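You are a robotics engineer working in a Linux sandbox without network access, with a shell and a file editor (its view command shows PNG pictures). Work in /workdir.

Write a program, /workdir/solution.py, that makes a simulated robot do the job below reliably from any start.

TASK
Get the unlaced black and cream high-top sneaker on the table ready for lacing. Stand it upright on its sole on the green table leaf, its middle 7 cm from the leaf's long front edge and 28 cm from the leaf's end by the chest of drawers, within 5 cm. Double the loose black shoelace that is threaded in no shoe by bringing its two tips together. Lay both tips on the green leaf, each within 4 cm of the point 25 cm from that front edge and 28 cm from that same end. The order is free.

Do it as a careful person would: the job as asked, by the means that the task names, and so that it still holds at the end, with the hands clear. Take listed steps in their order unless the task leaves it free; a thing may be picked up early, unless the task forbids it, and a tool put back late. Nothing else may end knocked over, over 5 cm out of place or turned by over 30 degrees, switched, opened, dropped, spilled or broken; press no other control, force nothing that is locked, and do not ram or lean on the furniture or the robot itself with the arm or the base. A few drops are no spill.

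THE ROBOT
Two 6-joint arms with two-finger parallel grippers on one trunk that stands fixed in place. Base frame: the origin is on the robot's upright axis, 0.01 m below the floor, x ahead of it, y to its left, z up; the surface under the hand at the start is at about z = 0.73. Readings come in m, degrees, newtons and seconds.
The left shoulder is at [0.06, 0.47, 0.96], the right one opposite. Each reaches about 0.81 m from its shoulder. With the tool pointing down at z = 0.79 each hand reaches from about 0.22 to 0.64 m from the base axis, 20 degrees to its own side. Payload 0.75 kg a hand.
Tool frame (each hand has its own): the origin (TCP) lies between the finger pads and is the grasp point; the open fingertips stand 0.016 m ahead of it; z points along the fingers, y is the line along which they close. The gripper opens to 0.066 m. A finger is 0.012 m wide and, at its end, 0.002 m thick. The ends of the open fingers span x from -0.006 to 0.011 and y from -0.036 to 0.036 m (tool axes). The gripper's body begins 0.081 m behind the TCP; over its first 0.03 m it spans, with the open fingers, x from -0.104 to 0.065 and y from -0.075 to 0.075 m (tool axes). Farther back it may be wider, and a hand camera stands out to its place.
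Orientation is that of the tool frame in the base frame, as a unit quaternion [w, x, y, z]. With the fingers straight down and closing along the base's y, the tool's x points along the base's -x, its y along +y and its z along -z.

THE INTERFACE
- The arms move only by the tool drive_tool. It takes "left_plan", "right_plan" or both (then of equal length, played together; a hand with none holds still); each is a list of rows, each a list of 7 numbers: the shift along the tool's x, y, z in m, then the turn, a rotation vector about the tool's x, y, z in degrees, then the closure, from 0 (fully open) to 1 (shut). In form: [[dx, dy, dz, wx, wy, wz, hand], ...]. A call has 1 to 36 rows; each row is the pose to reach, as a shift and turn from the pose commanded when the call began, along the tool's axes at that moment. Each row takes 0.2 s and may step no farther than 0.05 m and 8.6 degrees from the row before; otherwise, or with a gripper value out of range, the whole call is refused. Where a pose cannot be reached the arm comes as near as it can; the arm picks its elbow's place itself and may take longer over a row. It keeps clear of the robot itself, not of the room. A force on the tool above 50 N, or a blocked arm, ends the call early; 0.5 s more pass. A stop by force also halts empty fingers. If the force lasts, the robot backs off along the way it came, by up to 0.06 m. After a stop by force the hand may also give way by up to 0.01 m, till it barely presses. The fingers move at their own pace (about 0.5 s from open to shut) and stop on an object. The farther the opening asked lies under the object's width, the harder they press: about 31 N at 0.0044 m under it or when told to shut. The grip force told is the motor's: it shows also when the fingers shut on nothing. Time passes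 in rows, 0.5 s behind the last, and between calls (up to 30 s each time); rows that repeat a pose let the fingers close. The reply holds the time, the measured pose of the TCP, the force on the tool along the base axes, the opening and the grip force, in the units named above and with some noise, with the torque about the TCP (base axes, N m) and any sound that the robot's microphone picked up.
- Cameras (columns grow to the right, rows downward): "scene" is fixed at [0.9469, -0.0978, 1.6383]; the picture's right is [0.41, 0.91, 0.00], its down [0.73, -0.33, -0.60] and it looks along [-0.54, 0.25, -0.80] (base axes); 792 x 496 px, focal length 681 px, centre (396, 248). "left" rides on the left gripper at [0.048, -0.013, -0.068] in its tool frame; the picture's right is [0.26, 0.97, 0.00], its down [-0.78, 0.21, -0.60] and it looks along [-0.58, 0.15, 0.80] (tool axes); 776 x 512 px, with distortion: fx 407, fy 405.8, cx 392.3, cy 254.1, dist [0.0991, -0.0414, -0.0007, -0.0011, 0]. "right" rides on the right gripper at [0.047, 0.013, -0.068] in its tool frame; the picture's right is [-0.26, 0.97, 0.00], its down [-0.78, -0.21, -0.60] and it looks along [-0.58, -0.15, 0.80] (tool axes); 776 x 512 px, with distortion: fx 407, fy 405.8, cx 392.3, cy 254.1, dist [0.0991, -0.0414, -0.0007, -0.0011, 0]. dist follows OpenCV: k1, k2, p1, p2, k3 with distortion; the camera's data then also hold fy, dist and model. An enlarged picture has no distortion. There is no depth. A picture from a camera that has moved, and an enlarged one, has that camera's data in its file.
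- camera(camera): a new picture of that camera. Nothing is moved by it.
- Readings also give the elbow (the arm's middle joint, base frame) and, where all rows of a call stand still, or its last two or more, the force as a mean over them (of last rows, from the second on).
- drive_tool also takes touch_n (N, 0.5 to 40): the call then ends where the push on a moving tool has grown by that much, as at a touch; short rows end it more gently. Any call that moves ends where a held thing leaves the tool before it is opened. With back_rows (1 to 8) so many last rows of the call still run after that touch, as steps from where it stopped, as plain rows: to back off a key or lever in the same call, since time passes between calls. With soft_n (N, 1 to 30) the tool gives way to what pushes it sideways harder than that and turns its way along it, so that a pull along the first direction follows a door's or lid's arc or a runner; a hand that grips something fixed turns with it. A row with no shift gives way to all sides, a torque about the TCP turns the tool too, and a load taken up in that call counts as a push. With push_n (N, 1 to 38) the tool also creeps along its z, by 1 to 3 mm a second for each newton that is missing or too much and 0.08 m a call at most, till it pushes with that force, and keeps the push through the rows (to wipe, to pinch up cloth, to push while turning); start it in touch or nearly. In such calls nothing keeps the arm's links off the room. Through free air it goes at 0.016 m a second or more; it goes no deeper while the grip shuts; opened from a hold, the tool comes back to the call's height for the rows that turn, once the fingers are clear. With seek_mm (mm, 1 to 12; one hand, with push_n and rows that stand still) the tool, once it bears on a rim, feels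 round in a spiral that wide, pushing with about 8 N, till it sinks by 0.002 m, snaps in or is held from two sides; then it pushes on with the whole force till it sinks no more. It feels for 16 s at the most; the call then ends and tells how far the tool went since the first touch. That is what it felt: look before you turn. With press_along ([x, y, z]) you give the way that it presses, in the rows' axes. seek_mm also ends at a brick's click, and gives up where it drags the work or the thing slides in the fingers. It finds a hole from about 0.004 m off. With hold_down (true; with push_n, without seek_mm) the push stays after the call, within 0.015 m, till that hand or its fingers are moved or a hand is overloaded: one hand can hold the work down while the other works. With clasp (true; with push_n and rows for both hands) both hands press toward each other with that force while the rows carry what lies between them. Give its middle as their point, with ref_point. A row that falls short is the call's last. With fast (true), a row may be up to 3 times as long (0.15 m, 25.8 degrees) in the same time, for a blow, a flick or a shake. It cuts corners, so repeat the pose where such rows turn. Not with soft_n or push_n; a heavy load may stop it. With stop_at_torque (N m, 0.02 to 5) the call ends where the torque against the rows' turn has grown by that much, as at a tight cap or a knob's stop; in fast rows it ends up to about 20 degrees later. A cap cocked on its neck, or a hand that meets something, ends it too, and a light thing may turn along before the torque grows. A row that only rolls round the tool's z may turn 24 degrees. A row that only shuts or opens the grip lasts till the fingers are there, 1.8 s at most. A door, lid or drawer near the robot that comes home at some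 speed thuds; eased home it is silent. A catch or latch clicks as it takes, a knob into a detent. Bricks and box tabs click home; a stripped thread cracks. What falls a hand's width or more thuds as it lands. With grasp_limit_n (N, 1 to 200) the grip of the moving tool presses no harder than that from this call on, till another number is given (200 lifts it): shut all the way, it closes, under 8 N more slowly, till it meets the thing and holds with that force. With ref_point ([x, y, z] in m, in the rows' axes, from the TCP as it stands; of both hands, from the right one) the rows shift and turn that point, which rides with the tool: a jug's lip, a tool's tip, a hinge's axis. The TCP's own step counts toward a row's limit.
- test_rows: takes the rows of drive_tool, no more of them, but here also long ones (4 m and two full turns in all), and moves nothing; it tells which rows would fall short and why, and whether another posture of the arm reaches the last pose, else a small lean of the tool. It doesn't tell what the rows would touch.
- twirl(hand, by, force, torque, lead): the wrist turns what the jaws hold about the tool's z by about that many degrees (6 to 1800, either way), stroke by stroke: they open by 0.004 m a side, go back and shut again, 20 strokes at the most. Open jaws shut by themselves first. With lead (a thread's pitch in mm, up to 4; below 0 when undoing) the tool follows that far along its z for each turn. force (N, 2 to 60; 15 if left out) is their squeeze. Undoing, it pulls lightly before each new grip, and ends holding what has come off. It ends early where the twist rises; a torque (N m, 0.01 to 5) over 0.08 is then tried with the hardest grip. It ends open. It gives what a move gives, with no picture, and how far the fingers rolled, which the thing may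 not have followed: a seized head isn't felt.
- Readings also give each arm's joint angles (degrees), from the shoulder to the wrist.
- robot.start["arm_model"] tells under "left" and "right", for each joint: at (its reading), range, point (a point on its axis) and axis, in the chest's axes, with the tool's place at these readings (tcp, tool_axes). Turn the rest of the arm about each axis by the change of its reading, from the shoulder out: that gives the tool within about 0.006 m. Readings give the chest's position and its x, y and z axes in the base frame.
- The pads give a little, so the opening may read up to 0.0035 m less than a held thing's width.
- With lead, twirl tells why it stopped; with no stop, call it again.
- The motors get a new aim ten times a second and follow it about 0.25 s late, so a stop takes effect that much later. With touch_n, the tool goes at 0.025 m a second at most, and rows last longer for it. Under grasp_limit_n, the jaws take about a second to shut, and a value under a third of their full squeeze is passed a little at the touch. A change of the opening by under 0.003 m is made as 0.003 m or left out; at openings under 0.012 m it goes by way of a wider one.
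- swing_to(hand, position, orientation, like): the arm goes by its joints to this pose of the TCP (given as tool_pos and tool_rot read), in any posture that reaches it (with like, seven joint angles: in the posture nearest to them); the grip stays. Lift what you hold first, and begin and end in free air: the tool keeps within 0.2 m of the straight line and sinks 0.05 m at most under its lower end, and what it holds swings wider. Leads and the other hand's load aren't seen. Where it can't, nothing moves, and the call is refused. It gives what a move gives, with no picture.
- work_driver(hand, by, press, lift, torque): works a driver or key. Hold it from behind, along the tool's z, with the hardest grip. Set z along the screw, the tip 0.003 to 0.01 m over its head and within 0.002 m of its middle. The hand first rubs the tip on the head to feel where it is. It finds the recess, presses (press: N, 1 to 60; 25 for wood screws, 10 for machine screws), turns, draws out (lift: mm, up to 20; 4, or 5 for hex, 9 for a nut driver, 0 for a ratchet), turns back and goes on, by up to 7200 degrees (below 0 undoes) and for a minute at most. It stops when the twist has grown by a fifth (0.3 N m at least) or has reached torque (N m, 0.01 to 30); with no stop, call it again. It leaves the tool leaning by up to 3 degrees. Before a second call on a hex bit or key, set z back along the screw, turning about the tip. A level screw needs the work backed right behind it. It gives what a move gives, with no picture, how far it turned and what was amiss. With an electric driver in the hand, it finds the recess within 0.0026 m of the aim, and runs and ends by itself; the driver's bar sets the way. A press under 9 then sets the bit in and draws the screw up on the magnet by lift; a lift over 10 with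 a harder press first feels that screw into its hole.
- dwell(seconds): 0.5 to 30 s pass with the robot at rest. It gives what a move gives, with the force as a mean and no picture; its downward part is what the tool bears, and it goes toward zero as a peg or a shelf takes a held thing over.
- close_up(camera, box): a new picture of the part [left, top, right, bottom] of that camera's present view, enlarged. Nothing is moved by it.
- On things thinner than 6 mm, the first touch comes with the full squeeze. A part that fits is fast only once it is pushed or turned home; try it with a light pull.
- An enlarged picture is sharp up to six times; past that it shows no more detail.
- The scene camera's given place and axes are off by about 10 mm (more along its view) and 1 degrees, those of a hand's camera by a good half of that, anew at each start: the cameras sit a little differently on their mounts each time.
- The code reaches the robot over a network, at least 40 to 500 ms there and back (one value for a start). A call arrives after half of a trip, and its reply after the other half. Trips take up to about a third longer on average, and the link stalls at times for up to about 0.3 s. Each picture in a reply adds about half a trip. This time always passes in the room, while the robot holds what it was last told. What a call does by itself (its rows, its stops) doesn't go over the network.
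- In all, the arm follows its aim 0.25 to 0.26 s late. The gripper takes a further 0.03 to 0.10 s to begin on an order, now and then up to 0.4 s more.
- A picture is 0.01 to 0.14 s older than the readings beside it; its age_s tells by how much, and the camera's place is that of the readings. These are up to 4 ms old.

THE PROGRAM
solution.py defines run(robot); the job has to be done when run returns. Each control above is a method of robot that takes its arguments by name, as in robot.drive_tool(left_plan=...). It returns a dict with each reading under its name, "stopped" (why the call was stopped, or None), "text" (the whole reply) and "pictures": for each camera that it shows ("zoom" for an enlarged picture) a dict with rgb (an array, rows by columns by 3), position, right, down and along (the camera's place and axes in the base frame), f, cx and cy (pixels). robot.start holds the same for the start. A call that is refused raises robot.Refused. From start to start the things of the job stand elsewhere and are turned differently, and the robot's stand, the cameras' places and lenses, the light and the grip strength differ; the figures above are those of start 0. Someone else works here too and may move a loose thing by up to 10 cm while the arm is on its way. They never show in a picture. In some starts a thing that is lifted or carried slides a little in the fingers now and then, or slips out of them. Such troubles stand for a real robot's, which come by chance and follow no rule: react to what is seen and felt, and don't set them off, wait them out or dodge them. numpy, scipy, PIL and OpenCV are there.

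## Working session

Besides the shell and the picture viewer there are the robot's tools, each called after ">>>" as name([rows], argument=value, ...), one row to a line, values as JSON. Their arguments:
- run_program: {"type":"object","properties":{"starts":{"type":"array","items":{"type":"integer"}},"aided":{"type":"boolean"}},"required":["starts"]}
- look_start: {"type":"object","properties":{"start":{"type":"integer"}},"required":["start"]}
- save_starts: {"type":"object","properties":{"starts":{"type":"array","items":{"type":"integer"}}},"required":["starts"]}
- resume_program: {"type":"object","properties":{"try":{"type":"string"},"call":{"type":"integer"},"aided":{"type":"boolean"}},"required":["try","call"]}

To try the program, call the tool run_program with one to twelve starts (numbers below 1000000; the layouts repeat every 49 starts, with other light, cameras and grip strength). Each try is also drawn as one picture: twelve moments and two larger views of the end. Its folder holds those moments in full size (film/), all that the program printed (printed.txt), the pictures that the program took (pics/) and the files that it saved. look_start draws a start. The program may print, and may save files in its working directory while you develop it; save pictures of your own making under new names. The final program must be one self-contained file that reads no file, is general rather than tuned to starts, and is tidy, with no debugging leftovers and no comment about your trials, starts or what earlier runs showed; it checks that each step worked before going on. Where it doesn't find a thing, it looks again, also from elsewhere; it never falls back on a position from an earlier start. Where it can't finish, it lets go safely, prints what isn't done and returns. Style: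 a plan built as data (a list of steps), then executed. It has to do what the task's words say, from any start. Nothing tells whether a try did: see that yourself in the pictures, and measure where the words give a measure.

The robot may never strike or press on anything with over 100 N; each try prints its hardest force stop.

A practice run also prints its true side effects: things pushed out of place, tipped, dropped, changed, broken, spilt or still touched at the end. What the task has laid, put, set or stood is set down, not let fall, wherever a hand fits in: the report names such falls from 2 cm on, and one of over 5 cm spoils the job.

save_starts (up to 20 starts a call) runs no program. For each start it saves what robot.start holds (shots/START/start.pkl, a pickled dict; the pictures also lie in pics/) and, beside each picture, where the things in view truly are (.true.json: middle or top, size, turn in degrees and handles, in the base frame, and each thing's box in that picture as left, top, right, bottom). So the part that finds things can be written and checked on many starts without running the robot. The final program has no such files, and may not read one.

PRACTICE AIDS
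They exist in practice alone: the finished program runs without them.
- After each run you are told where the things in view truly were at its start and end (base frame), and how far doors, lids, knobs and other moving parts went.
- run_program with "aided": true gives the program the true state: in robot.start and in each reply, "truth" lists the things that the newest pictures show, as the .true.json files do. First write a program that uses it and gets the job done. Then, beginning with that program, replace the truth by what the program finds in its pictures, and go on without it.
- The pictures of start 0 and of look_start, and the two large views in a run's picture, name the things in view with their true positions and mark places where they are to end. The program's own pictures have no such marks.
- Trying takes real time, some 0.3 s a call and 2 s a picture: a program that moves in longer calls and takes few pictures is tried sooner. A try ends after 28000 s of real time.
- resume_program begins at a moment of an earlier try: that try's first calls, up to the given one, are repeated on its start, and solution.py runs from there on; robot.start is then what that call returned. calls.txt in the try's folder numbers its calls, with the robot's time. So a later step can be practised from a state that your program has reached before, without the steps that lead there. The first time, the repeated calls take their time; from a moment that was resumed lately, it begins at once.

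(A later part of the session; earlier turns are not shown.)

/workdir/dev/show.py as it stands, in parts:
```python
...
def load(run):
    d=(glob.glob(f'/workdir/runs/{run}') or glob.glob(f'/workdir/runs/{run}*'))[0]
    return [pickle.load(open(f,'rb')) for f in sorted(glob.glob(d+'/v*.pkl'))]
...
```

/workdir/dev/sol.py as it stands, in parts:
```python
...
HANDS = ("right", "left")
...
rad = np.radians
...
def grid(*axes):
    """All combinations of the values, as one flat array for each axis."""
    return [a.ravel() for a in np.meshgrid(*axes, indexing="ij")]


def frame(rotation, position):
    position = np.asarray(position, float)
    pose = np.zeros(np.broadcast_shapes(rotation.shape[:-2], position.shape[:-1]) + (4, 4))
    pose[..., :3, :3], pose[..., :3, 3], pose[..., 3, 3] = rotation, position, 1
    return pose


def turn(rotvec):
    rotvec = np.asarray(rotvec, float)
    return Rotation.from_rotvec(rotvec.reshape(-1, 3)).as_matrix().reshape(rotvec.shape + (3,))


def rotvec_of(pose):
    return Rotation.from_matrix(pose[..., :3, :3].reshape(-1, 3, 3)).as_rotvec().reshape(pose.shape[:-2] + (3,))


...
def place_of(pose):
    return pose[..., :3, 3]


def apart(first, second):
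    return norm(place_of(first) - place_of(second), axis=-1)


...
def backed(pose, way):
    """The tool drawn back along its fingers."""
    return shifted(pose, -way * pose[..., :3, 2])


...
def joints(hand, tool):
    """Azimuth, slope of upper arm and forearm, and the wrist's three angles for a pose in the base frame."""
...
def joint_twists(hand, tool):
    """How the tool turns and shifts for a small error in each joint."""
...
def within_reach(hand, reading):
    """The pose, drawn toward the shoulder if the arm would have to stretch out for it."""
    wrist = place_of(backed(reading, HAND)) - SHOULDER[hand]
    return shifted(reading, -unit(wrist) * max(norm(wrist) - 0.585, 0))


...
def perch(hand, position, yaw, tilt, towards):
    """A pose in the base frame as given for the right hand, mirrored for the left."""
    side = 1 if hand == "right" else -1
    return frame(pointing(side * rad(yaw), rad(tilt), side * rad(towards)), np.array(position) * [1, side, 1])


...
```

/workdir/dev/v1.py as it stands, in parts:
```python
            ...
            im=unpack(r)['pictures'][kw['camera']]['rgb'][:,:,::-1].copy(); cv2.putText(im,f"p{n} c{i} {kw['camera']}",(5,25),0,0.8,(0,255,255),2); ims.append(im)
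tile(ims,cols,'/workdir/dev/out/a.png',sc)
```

View /workdir/runs/014_start28/film.png

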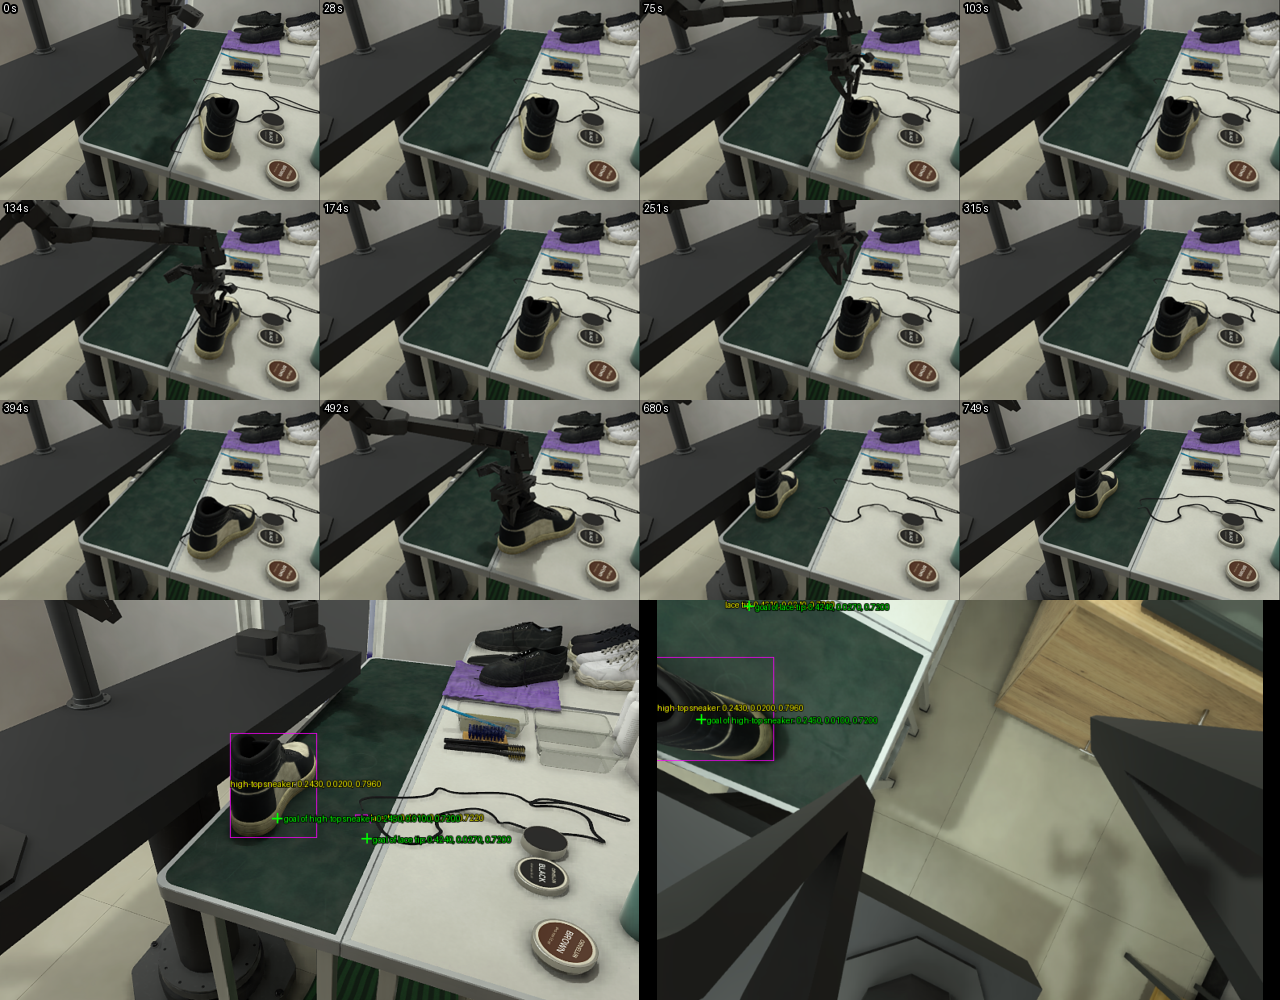

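```bash
cd /workdir/dev; cat > c2.py <<'E'
import sys,pickle,numpy as np
from wrap import *
np.set_printoptions(precision=1,suppress=True,linewidth=220)
def pose(r,h):
    w,x,y,z=r[h+'_tool_rot']; return frame(Rotation.from_quat([x,y,z,w]).as_matrix(),r[h+'_tool_pos'])
def table(run):
    log=pickle.load(open(f'/workdir/runs/{run}/log.pkl','rb')); C={h:pose(log[0][2],h) for h in HANDS}; out=[]; Q={h:joints(h,C[h]) for h in HANDS}
    for i,(name,kw,r) in enumerate(log):
        if name!='drive_tool': continue
        h=[k for k in kw if k.endswith('_plan')][0][:-5]; rows=np.array(kw[h+'_plan']); T=pose(r,h)
        path=C[h]@frame(turn(rad(rows[:,3:6])),rows[:,:3]); qc0=joints(h,C[h])
        C[h]=T if r['stopped'] else path[-1]
        q=joints(h,T); qc=joints(h,C[h]); W=np.r_[r[h+'_wrist_torque'],r[h+'_force']]
        tau=joint_twists(h,T)@W
        out.append(dict(i=i,h=h,q=q,qc=qc,qc0=qc0,q0=Q[h],path=joints(h,path),tau=tau,F=np.array(r[h+'_force']),stop=bool(r['stopped']),T=T,C=C[h],c=rows[-1,6],o=r[h+'_opening'],text=r.get('text'))); Q[h]=q
    return out
def rel(q): return np.degrees(np.r_[q[:2],q[2]-q[1],q[3:]])
if __name__=='__main__':
    for d in table(sys.argv[1]):
        if int(sys.argv[2])<=d['i']<=int(sys.argv[3]):
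            print(d['i'],d['h'][0],'elb %.0f'%rel(d['q'])[2],'dcmd',rel(d['qc']-d['qc0']),'lag',rel(d['qc']-d['q']),'tau',d['tau'],'|F| %.0f'%norm(d['F']),'STOP'*d['stop'])
E
python3 c2.py 014_start28 14 30; python3 c2.py 014_start28 50 62; python3 c2.py 014_start0 15 42
```

```text
15 r elb 54 dcmd [  -3.5   14.9  -14.3   -3.7   13.7 -111.3] lag [-0.2  0.8 -0.4  0.  -0.2 -0.3] tau [0.2 1.6 5.1 0.3 3.5 0. ] |F| 19 
16 r elb 39 dcmd [  -3.7   15.9  -15.3   -3.8   14.6 -117.3] lag [-0.2  0.7 -0.3 -0.2 -0.1 -0.3] tau [-0.4  2.7  6.5  0.4  5.   0.1] |F| 27 
17 r elb 27 dcmd [ -2.4  10.5 -10.4  -2.5   9.7 -76.3] lag [-0.1 -0.   1.1 -0.4 -0.8 -0.1] tau [-1.1  0.7  2.5 -0.1  2.5  0. ] |F| 13 
19 r elb 29 dcmd [-2.2  7.1  0.9  0.5 -8.  -2.1] lag [-0.2  0.8  0.2 -0.1 -0.5 -0.3] tau [ 0.1 -0.6  1.1 -0.   1.8  0. ] |F| 8 
20 r elb 28 dcmd [-0.   0.6 -0.5  0.3  0.1 -0.2] lag [-0.1  0.5 -0.1 -0.4  0.   0. ] tau [-0.9  2.7  6.2  0.1  5.6 -0. ] |F| 29 
21 r elb 27 dcmd [ 0.1 -0.2 -0.3 -0.2  0.5  0.3] lag [-0.   0.   0.9 -0.7 -0.7  0.4] tau [-1.3  3.5  7.   0.2  6.  -0. ] |F| 32 
23 r elb 27 dcmd [0. 0. 0. 0. 0. 0.] lag [-0.  -0.   1.  -0.5 -0.9  0.2] tau [-1.3  1.9  4.3  0.   3.8  0. ] |F| 21 
24 r elb 28 dcmd [-0.1  0.   1.  -0.1 -1.4 -0.2] lag [-0.1  0.   0.8 -0.5 -0.7  0. ] tau [ 0.8 -3.4 -3.5 -0.  -1.9  0. ] |F| 12 
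25 r elb 28 dcmd [-0.8  3.  -1.  -0.  -2.  -0.2] lag [-0.1  0.9 -0.4 -0.7 -0.4  0.2] tau [-0.1  0.8  3.5  0.2  3.7  0. ] |F| 17 
26 r elb 24 dcmd [-0.7  4.5 -3.3 -0.1 -1.4 -0.1] lag [-0.1  0.6  0.3 -0.5 -0.3 -0.1] tau [-0.9  2.6  5.9  0.3  5.7  0.1] |F| 29 
27 r elb 23 dcmd [0. 0. 0. 0. 0. 0.] lag [-0.1  0.1  1.2 -0.6 -0.7  0.1] tau [-0.5  2.5  6.   0.5  5.8  0. ] |F| 31 
28 r elb 20 dcmd [ 0.  -1.  -4.8  0.4  5.6 -1.5] lag [-0.1 -0.7 -0.3 -0.3 -0.1  0.4] tau [-0.6  4.8  5.3 -0.1  3.9 -0.1] |F| 20 
29 r elb 18 dcmd [ 0.  -0.6 -1.8  0.2  0.9  0.2] lag [-0.  -1.2  0.  -0.2 -0.5  0.7] tau [-0.1  2.1  0.8 -0.3 -0.2 -0.1] |F| 5 
30 r elb 25 dcmd [ 0.6 -1.2  7.1 -0.2 -2.   2.7] lag [0. 0. 0. 0. 0. 0.] tau [ 0.3 -2.2  0.5  0.2  2.1  0.1] |F| 11 STOP
50 r elb 47 dcmd [   6.3   30.   -26.7   -4.7    7.5 -120. ] lag [ 0.8  0.6 -1.4 -0.3  0.8 -0.2] tau [-0.8  2.6  6.2  0.1  4.4  0. ] |F| 23 
51 r elb 32 dcmd [  3.5  16.4 -14.5  -2.7   4.  -65.9] lag [ 0.7  0.2 -0.6 -0.3  0.5 -0.1] tau [-1.5  3.9  7.2 -0.   5.6  0.1] |F| 30 
53 r elb 27 dcmd [-0.4 10.5 -5.3 -0.  -4.9  1.3] lag [ 0.4  0.6 -1.4 -0.   0.5  0.2] tau [-0.7  3.   6.5  0.2  6.1 -0. ] |F| 28 
54 r elb 26 dcmd [-0.3  0.5 -0.9  0.3  0.1  0.3] lag [ 0.3  0.3 -1.  -0.   0.5  0.5] tau [-0.7  3.3  6.3 -0.   5.6 -0.1] |F| 28 
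56 r elb 25 dcmd [0. 0. 0. 0. 0. 0.] lag [ 0.3  0.2 -0.6  0.1  0.4  0.2] tau [-1.4  3.7  7.   0.1  6.1 -0. ] |F| 33 
57 r elb 30 dcmd [-0.2 -2.3  5.3 -0.1 -2.5  1.8] lag [ 0.3 -1.8 -0.1 -0.3  0.6  0.4] tau [ 1.2 -3.7 -7.6 -0.  -6.3  0. ] |F| 34 
58 r elb 30 dcmd [ 0.  -1.9  0.3 -0.3  0.3  0.2] lag [ 0.3 -3.   0.  -0.1  0.1  0.2] tau [-0.   4.3  1.9  0.3 -0.6 -0.1] |F| 8 
59 r elb 32 dcmd [-0.5  0.7  1.7  0.2 -3.9  0. ] lag [ 0.2 -2.   0.3 -0.2 -0.1  0.3] tau [ 1.  -2.1 -5.7  0.1 -5.   0. ] |F| 27 
60 r elb 33 dcmd [-0.6  3.5  0.8 -0.2 -3.2  0.1] lag [ 0.2  0.4 -0.5 -0.1  0.5  0. ] tau [ 0.1 -3.  -1.4 -0.1  0.2  0. ] |F| 5 
61 r elb 29 dcmd [ 1.  -6.9 -3.6  0.2 10.5 -0.7] lag [ 0.5 -2.9  0.2  0.   0.1 -0. ] tau [-0.6  4.4  2.2 -0.1 -0.3  0. ] |F| 8 
62 r elb 30 dcmd [ 0.3 -3.3  1.  -0.   2.4 -0. ] lag [ 0.5 -2.5  0.3 -0.1  0.5  0.1] tau [ 0.8 -2.1 -7.  -0.1 -6.9  0. ] |F| 33 
15 l elb 60 dcmd [  3.9  12.8  -9.   -4.1  23.6 110. ] lag [ 0.2  0.7 -0.7 -0.2  0.4  0.5] tau [-0.4  2.5  6.4 -0.1  3.9 -0.1] |F| 21 
16 l elb 50 dcmd [  3.8  12.9  -9.2  -4.   23.7 109.9] lag [ 0.1  0.6 -0.6 -0.3  0.3  0.3] tau [-0.8  2.5  7.   0.   4.7 -0. ] |F| 26 
17 l elb 50 dcmd [-0. -0.  0.  0. -0. -0.] lag [ 0.1  0.6 -0.6 -0.3  0.3  0.1] tau [-0.3  2.4  6.5  0.2  4.3 -0. ] |F| 25 
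19 l elb 62 dcmd [ -1.4   1.9  12.6  -1.2 -14.1  -3.3] lag [-0.2  0.4  0.8 -0.2 -0.5 -0.4] tau [ 0.1 -3.1 -3.1 -0.  -0.7  0. ] |F| 9 
20 l elb 63 dcmd [-0.3 -0.1  1.3  0.1 -0.8 -0.6] lag [-0.3  0.5  0.4 -0.1 -0.2 -0.4] tau [ 0.5 -3.3 -3.4  0.1 -0.9  0. ] |F| 10 
22 l elb 63 dcmd [0. 0. 0. 0. 0. 0.] lag [-0.1  0.4  0.4 -0.2 -0.2 -0.2] tau [ 0.5 -1.8 -1.2  0.1 -0.1  0. ] |F| 4 
23 l elb 63 dcmd [-0.   0.6 -0.4 -0.4 -0.5 -1.6] lag [-0.2  0.5  0.1 -0.2 -0.5 -0. ] tau [ 0.3 -0.3  2.5  0.4  2.4  0.1] |F| 10 
24 l elb 65 dcmd [-0.2  1.5  2.6 -0.1 -4.6  0.3] lag [-0.3  0.2  1.2 -0.2 -1.   0.3] tau [ 1.1 -2.7 -2.6  0.3 -0.6 -0. ] |F| 8 
25 l elb 69 dcmd [-0.3  1.6  3.6 -0.1 -4.8  0.4] lag [-0.3  0.9  0.6 -0.5 -0.4  0.6] tau [ 1.4 -4.3 -3.5  0.2 -0.7 -0.1] |F| 10 
26 l elb 69 dcmd [0. 0. 0. 0. 0. 0.] lag [-0.4  0.8  0.3 -0.1 -0.1 -0. ] tau [ 0.5 -4.5 -3.1 -0.1 -0.1  0. ] |F| 10 
27 l elb 68 dcmd [ 0.  -2.7 -2.5  0.1  5.2 -0.3] lag [-0.1 -1.9 -0.7  0.1  0.1  0.1] tau [-0.2  6.2  5.5 -0.1  1.4 -0. ] |F| 14 
28 l elb 67 dcmd [ 0.3 -2.7 -1.   0.2  0.2  0.1] lag [ 0.1 -2.7 -0.7  0.1 -0.1  0.2] tau [-0.2  7.   3.9 -0.3 -0.  -0.1] |F| 14 
29 l elb 75 dcmd [-0.3 -6.3  9.6  1.4 -3.1 16.5] lag [-0.3 -2.7  0.4  0.1 -0.5  0.3] tau [ 0.6  2.  -4.9 -0.3 -4.  -0.1] |F| 24 
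30 l elb 83 dcmd [-2.4 -3.9  7.5  1.1 -2.6 10.3] lag [-0.2 -2.4  0.5 -0.  -0.5  0.3] tau [ 0.8  2.3 -4.4 -0.  -3.7 -0.1] |F| 23 
31 l elb 89 dcmd [-2.1 -3.4  5.9  0.8 -2.1 10.1] lag [-0.  -2.3  0.3 -0.4 -0.4  0.6] tau [ 0.3  2.6 -4.1 -0.1 -3.4 -0.1] |F| 22 
32 l elb 93 dcmd [-2.2 -3.3  5.   0.6 -1.8 10.1] lag [-0.2 -2.5  0.6 -0.4 -0.6  0.6] tau [ 0.6  2.3 -4.1  0.1 -3.3 -0.1] |F| 21 
33 l elb 99 dcmd [-2.8 -3.3  5.   1.  -2.   9.4] lag [-0.3 -1.8  0.  -0.2 -0.   0.4] tau [ 0.4  2.2 -4.   0.2 -3.  -0.1] |F| 20 
34 l elb 102 dcmd [-3.  -2.3  3.6  1.1 -1.   9. ] lag [-0.2 -1.9  0.1 -0.4 -0.1  0.5] tau [ 0.4  2.  -3.9  0.2 -2.9 -0.1] |F| 19 
35 l elb 103 dcmd [ 0.   0.7  0.6 -0.2 -1.4  0.1] lag [ 0.  -1.2  0.2 -0.7 -0.3  0.6] tau [ 0.3  1.  -3.   0.2 -1.8 -0.1] |F| 13 
36 l elb 103 dcmd [ 0.2  0.7  0.1 -0.4 -0.2  0.1] lag [ 0.1 -0.5  0.  -0.5 -0.1  0. ] tau [-0.4  0.7 -2.1  0.1 -1.2 -0. ] |F| 9 
37 l elb 104 dcmd [ 0.   3.   1.2  0.4 -3.5 -0.7] lag [ 0.1  0.3  0.3 -0.4 -0.5  0. ] tau [ 0.3 -0.8 -1.1  0.3  0.3 -0. ] |F| 5 
38 l elb 104 dcmd [-0.   0.6  0.3 -0.  -0.9  0. ] lag [ 0.   0.1  0.5 -0.4 -0.7 -0.1] tau [-0.2 -0.4 -0.5  0.1  0.5 -0. ] |F| 3 
39 l elb 105 dcmd [-0.   0.6  0.3 -0.  -0.9  0. ] lag [ 0.1  0.3  0.3 -0.5 -0.5 -0. ] tau [-0.1 -0.6 -1.2  0.1  0.1 -0. ] |F| 5 
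40 l elb 105 dcmd [-0.   0.6  0.3 -0.  -0.9  0. ] lag [ 0.2  0.7  0.6 -0.6 -1.3  0.2] tau [-0.6 -3.5 -2.4 -0.1  1.3  0. ] |F| 14 
41 l elb 105 dcmd [0. 0. 0. 0. 0. 0.] lag [-0.1  0.7  0.3 -0.7  0.   0.4] tau [ 0.4 -2.1 -2.1  0.2 -0.2  0.1] |F| 7 
42 l elb 98 dcmd [ 0.1 -8.4 -8.3  0.1 16.7 -0. ] lag [ 0.1 -1.1 -0.7 -0.7  0.4  0.6] tau [ 0.1  3.5  2.6  0.1 -0.4 -0. ] |F| 11 
```

```bash
cd /workdir/dev; cat > c3.py <<'E'
from c2 import *
import glob,os
import matplotlib; matplotlib.use('Agg'); import matplotlib.pyplot as plt
runs=sys.argv[1:]
fig,ax=plt.subplots(len(runs),4,figsize=(16,2.6*len(runs)),squeeze=False)
for a,run in zip(ax,runs):
    stopped=set()
    for d in table(run):
        if d['stop']: stopped.add(d['h'])
        if d['h'] in stopped: continue
        P=np.array([rel(q) for q in np.vstack([d['qc0'],d['path']])]); lag=rel(d['qc']-d['q']); mv=rel(d['q']-d['q0'])
        r=norm((place_of(backed(d['T'],0.15))-SHOULDER[d['h']])[:2])
        for k,j in enumerate((0,1,2,4)):
            dd=np.diff(P[:,j]); dd=dd[abs(dd)>1e-6][-3:]
            if len(dd) and abs(dd.sum())>0.7 and mv[j]*np.sign(dd.sum())>1:
                load=d['c']==1 and d['o']>0.005
                a[k].plot(r,lag[j],('v' if dd.sum()>0 else '^'),c={'left':'b','right':'r'}[d['h']],mfc='k' if load else ('none' if dd.sum()>0 else None),ms=6)
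    for k in range(4): a[k].grid(); a[k].set_title(run+' '+['base','shoulder','elbow','wrist'][k],fontsize=9)
plt.tight_layout(); plt.savefig('out/a.png',dpi=90)
E
python3 c3.py 012_start0 014_start0 014_start1 014_start28 011_start1 2>&1 | tail -3
```

```text
    import matplotlib; matplotlib.use('Agg'); import matplotlib.pyplot as plt
    ^^^^^^^^^^^^^^^^^
ModuleNotFoundError: No module named 'matplotlib'
```

```bash
cd /workdir/dev; cat > c3.py <<'E'
from c2 import *
for run in sys.argv[1:]:
    stopped=set(); rows=[]
    for d in table(run):
        if d['stop']: stopped.add(d['h'])
        if d['h'] in stopped: continue
        P=np.array([rel(q) for q in np.vstack([d['qc0'],d['path']])]); lag=rel(d['qc']-d['q']); mv=rel(d['q']-d['q0'])
        r=norm((place_of(backed(d['T'],0.15))-SHOULDER[d['h']])[:2])
        for j in range(6):
            dd=np.diff(P[:,j]); dd=dd[abs(dd)>1e-6][-3:]
            if len(dd) and abs(dd.sum())>0.7 and mv[j]*np.sign(dd.sum())>1.5:
                rows.append((d['h']=='left',j,np.sign(dd.sum()),r,lag[j],d['c']==1 and d['o']>0.005))
    R=np.array(rows,float)
    for h in (0,1):
        out=f'{run} {"rl"[h]} '
        for j in range(6):
            out+=f' |j{j}'
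            for sg in (1,-1):
                x=R[(R[:,0]==h)&(R[:,1]==j)&(R[:,2]==sg)&(R[:,5]==0)]
                out+=f' {x[:,4].mean():.1f}~{x[:,4].std():.1f}' if len(x) else ' -'
        print(out)
        for sg in (1,-1):
            x=R[(R[:,0]==h)&(R[:,1]==1)&(R[:,2]==sg)]; x=x[x[:,3].argsort()][::max(1,len(x)//14)]
            print('    shoulder',sg,' '.join(f"{a[3]:.2f}:{a[4]:.1f}{'L'*int(a[5])}" for a in x))
E
python3 c3.py 012_start0 014_start1 014_start28 011_start1 011_start28 2>&1
```

```text
012_start0 r  |j0 0.2~0.2 -0.2~1.1 |j1 0.4~0.5 -0.4~1.0 |j2 -0.1~0.6 0.1~0.9 |j3 -0.6~1.3 -0.6~0.6 |j4 0.3~0.3 -0.2~0.4 |j5 -1.8~2.2 -1.1~1.7
    shoulder 1 0.36:0.3 0.36:0.1 0.36:1.0 0.36:1.0 0.37:0.5 0.37:0.2 0.39:-0.2 0.39:-1.2 0.40:1.1 0.41:0.2 0.41:0.9 0.41:0.2 0.41:0.8 0.42:0.8 0.43:0.6 0.48:0.8 0.56:0.4 0.58:0.3 0.58:0.7 0.59:0.5 0.60:0.4
    shoulder -1 0.20:0.6 0.21:-0.0 0.21:0.6 0.21:1.1 0.21:0.1 0.25:0.3 0.27:-0.1 0.27:-0.3 0.32:-0.4 0.33:-0.9 0.37:-0.7 0.57:-1.9 0.58:-2.0 0.59:-2.3
012_start0 l  |j0 0.5~0.9 -0.0~0.3 |j1 0.4~0.8 -1.3~1.2 |j2 -0.3~1.5 -0.9~2.4 |j3 0.3~0.5 -0.4~1.1 |j4 0.5~1.0 -0.1~0.7 |j5 1.6~1.1 1.3~1.9
    shoulder 1 0.35:0.8 0.36:0.9 0.37:0.2 0.39:-0.5 0.40:0.7 0.40:0.7 0.42:0.5 0.43:0.7 0.44:0.6 0.47:0.6 0.49:0.3 0.49:0.5 0.50:-0.6 0.53:0.4 0.54:1.5 0.54:2.6 0.55:-1.4 0.55:-0.4
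    shoulder -1 0.20:0.7 0.20:-0.4 0.21:-0.5 0.27:-0.2 0.32:-1.0 0.36:-0.8 0.37:-2.3L 0.39:-1.8 0.41:-1.6 0.44:-1.6 0.48:-1.8 0.49:-3.0L 0.53:-2.4 0.54:-3.9 0.54:-2.1
014_start1 r  |j0 -0.4~0.0 -0.2~0.2 |j1 0.7~0.1 -0.4~0.0 |j2 0.3~0.1 -0.7~0.4 |j3 -0.0~0.0 0.2~0.3 |j4 0.2~0.3 -0.4~0.2 |j5 0.2~0.4 -0.2~0.1
    shoulder 1 0.36:0.8 0.41:0.6 0.47:0.7 0.52:0.5 0.55:0.6 0.59:0.6 0.61:0.5 0.62:0.9 0.62:-1.9L
    shoulder -1 0.21:-0.4 0.24:-0.5 0.57:-3.0L
014_start1 l  |j0 -0.0~0.5 -0.7~0.3 |j1 -1.7~1.2 -2.2~1.4 |j2 0.6~0.5 1.2~1.1 |j3 1.0~0.4 0.4~0.2 |j4 1.3~0.5 -0.3~0.4 |j5 -0.1~0.3 -1.0~0.5
    shoulder 1 0.36:-1.9 0.36:0.3 0.36:-1.9 0.36:-2.6 0.36:-1.3 0.36:-3.2 0.36:-0.8 0.40:0.8 0.41:-3.5 0.41:-3.0 0.41:-2.4 0.41:-1.2 0.41:-0.1 0.41:-2.5 0.41:-1.8
    shoulder -1 0.21:-3.0 0.21:-1.8 0.21:-1.0 0.21:-3.8 0.21:-2.5 0.21:-3.1 0.21:-0.3 0.21:-5.0 0.36:-0.9 0.38:-0.7
014_start28 r  |j0 -0.0~0.0 0.3~0.6 |j1 0.7~0.3 -0.5~0.0 |j2 0.3~0.0 -0.2~0.6 |j3 - 0.2~0.0 |j4 -0.1~0.5 -0.5~0.1 |j5 0.8~0.8 -0.3~0.2
    shoulder 1 0.36:1.1 0.41:0.7 0.48:0.8 0.54:0.7 0.57:-0.0 0.58:0.8 0.59:0.9 0.60:0.6
    shoulder -1 0.21:-0.5 0.23:-0.5
014_start28 l  |j0 -0.2~0.6 -0.7~0.6 |j1 -2.0~1.7 -3.6~2.3 |j2 1.3~1.4 2.5~2.5 |j3 1.2~0.6 0.8~0.3 |j4 -0.7~2.0 -0.8~0.8 |j5 -0.7~0.7 -1.3~0.8
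    shoulder 1 0.35:0.7 0.36:-3.3 0.36:0.5 0.36:0.4 0.36:-0.5 0.36:-1.4 0.36:-2.5 0.36:-3.8 0.38:-3.6 0.40:-3.4 0.40:0.8 0.41:-1.5 0.41:0.4 0.41:-4.0 0.41:-2.6 0.41:0.2 0.41:-0.8 0.41:0.3 0.41:-3.8 0.42:-3.2 0.43:-2.8 0.43:-2.5 0.47:-2.8 0.49:-3.1 0.51:-3.0 0.53:-3.5 0.56:-4.3
    shoulder -1 0.21:-4.9 0.21:-0.2 0.21:-1.8 0.21:-4.9 0.21:-0.7 0.21:-4.8 0.21:-1.0 0.21:-0.8 0.21:-4.0 0.21:-2.9 0.35:-5.1 0.37:-1.1 0.43:-5.0 0.45:-5.6 0.55:-7.1 0.56:-7.2
011_start1 r  |j0 -0.3~0.0 0.0~0.4 |j1 0.8~0.2 -0.3~0.1 |j2 0.1~0.1 -0.8~0.4 |j3 - 0.1~0.3 |j4 0.2~0.3 -0.1~0.2 |j5 0.2~0.5 -0.3~0.2
    shoulder 1 0.36:1.1 0.41:0.7 0.48:0.9 0.53:0.7 0.56:0.4
    shoulder -1 0.21:-0.2 0.24:-0.3
011_start1 l  |j0 -0.1~0.4 -0.2~0.0 |j1 0.6~0.0 -0.6~0.2 |j2 -0.1~0.0 -1.2~0.0 |j3 - 0.7~0.0 |j4 0.7~0.1 -0.3~0.3 |j5 -0.3~0.0 -0.3~0.4
    shoulder 1 0.41:0.6
    shoulder -1 0.21:-0.3 0.36:-0.8 0.38:-0.8
011_start28 r  |j0 -0.1~0.0 0.0~0.4 |j1 0.9~0.1 -0.3~0.1 |j2 0.1~0.2 -0.7~0.3 |j3 - -0.0~0.0 |j4 0.3~0.2 -0.2~0.1 |j5 0.7~0.6 -0.2~0.1
    shoulder 1 0.36:1.0 0.41:0.8 0.52:0.7 0.55:0.9
    shoulder -1 0.21:-0.2 0.23:-0.5
011_start28 l  |j0 -0.1~0.4 - |j1 0.8~0.0 -0.7~0.5 |j2 0.3~0.2 -0.5~0.0 |j3 - 0.8~0.0 |j4 0.1~0.0 -0.4~0.2 |j5 -0.4~0.0 -0.6~0.1
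    shoulder 1 0.40:0.8
    shoulder -1 0.21:-0.3 0.37:-1.2
```

```bash
cd /workdir/dev; cat > c4.py <<'E'
from c2 import *
for run in sys.argv[1:]:
  log=pickle.load(open(f'/workdir/runs/{run}/log.pkl','rb'))
  for hyp in ('cmd','meas','measpos'):
    C={h:pose(log[0][2],h) for h in HANDS}; M=dict(C); out=[]
    for i,(name,kw,r) in enumerate(log):
        if name!='drive_tool': continue
        h=[k for k in kw if k.endswith('_plan')][0][:-5]; rows=np.array(kw[h+'_plan']); T=pose(r,h); R=(C[h] if hyp=='cmd' else M[h])[:3,:3]
        Rr=C[h][:3,:3] if hyp=='measpos' else R
        C[h]=frame(turn(Rr@rad(rows[-1,3:6]))@C[h][:3,:3],place_of(C[h])+R@rows[-1,:3]); M={k:pose(r,k) for k in HANDS}
        if r['stopped']: C[h]=T
        if h=='left' and apart(T,perch(h,*PARK))<0.02: out.append(f"{i}:{(place_of(C[h])-place_of(T))*1000}{np.degrees(norm(rotvec_of(inv(C[h])@T))):.1f}")
    print(run,hyp,*out[::2])
E
python3 c4.py 014_start28 012_start0; grep -c . ../runs/014_start28/calls.txt; python3 - <<'E'
import pickle
log=pickle.load(open('/workdir/runs/014_start28/log.pkl','rb')); print(log[30][2].keys())
E
```

```text
014_start28 cmd 10:[-1.4  0.3  0.6]0.7 75:[-4.8  2.1  1.8]0.6 139:[-9.1  3.9  3.5]0.6 210:[-17.6   9.6   5.1]1.1 285:[-21.5  12.1   7. ]1.3
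014_start28 meas 10:[-0.3  0.3 -0.2]0.6 75:[-4.6  2.6  8. ]0.9 139:[-8.7  5.4 17. ]1.7 210:[-19.   11.3  24.8]2.7 285:[-21.8  14.8  33.8]3.4
014_start28 measpos 10:[-0.3  0.3 -0.2]0.7 75:[-4.6  2.6  8. ]0.6 139:[-8.7  5.4 17. ]0.6 210:[-19.   11.3  24.8]1.1 285:[-21.8  14.8  33.8]1.3
012_start0 cmd 3:[-1.4  0.2  0.2]0.7 59:[-1.2  0.   0.6]0.4 195:[2.3 4.9 1.5]1.1 270:[6.1 8.5 2.2]2.7
012_start0 meas 3:[-0.1 -0.9  2.5]2.6 59:[ 4.8 -8.2  5.4]10.3 195:[17.3 -4.3 37.4]12.4 270:[28.3 -1.3 67.4]13.1
012_start0 measpos 3:[-0.1 -0.9  2.5]0.7 59:[ 4.8 -8.2  5.4]0.4 195:[17.3 -4.3 37.4]1.1 270:[28.3 -1.3 67.4]2.7
352
dict_keys(['stopped', 'time_s', 'left_tool_pos', 'left_tool_rot', 'left_force', 'left_wrist_torque', 'left_opening', 'left_finger_force', 'left_joint angles', 'left_elbow', 'right_tool_pos', 'right_tool_rot', 'right_force', 'right_wrist_torque', 'right_opening', 'right_finger_force', 'right_joint angles', 'right_elbow', "right joints allow a turn about the tool's z of", 'chest position', 'chest axes', 'stops so far', 'stopped in row 3 (right hand)', 'truth', 'pictures'])
```

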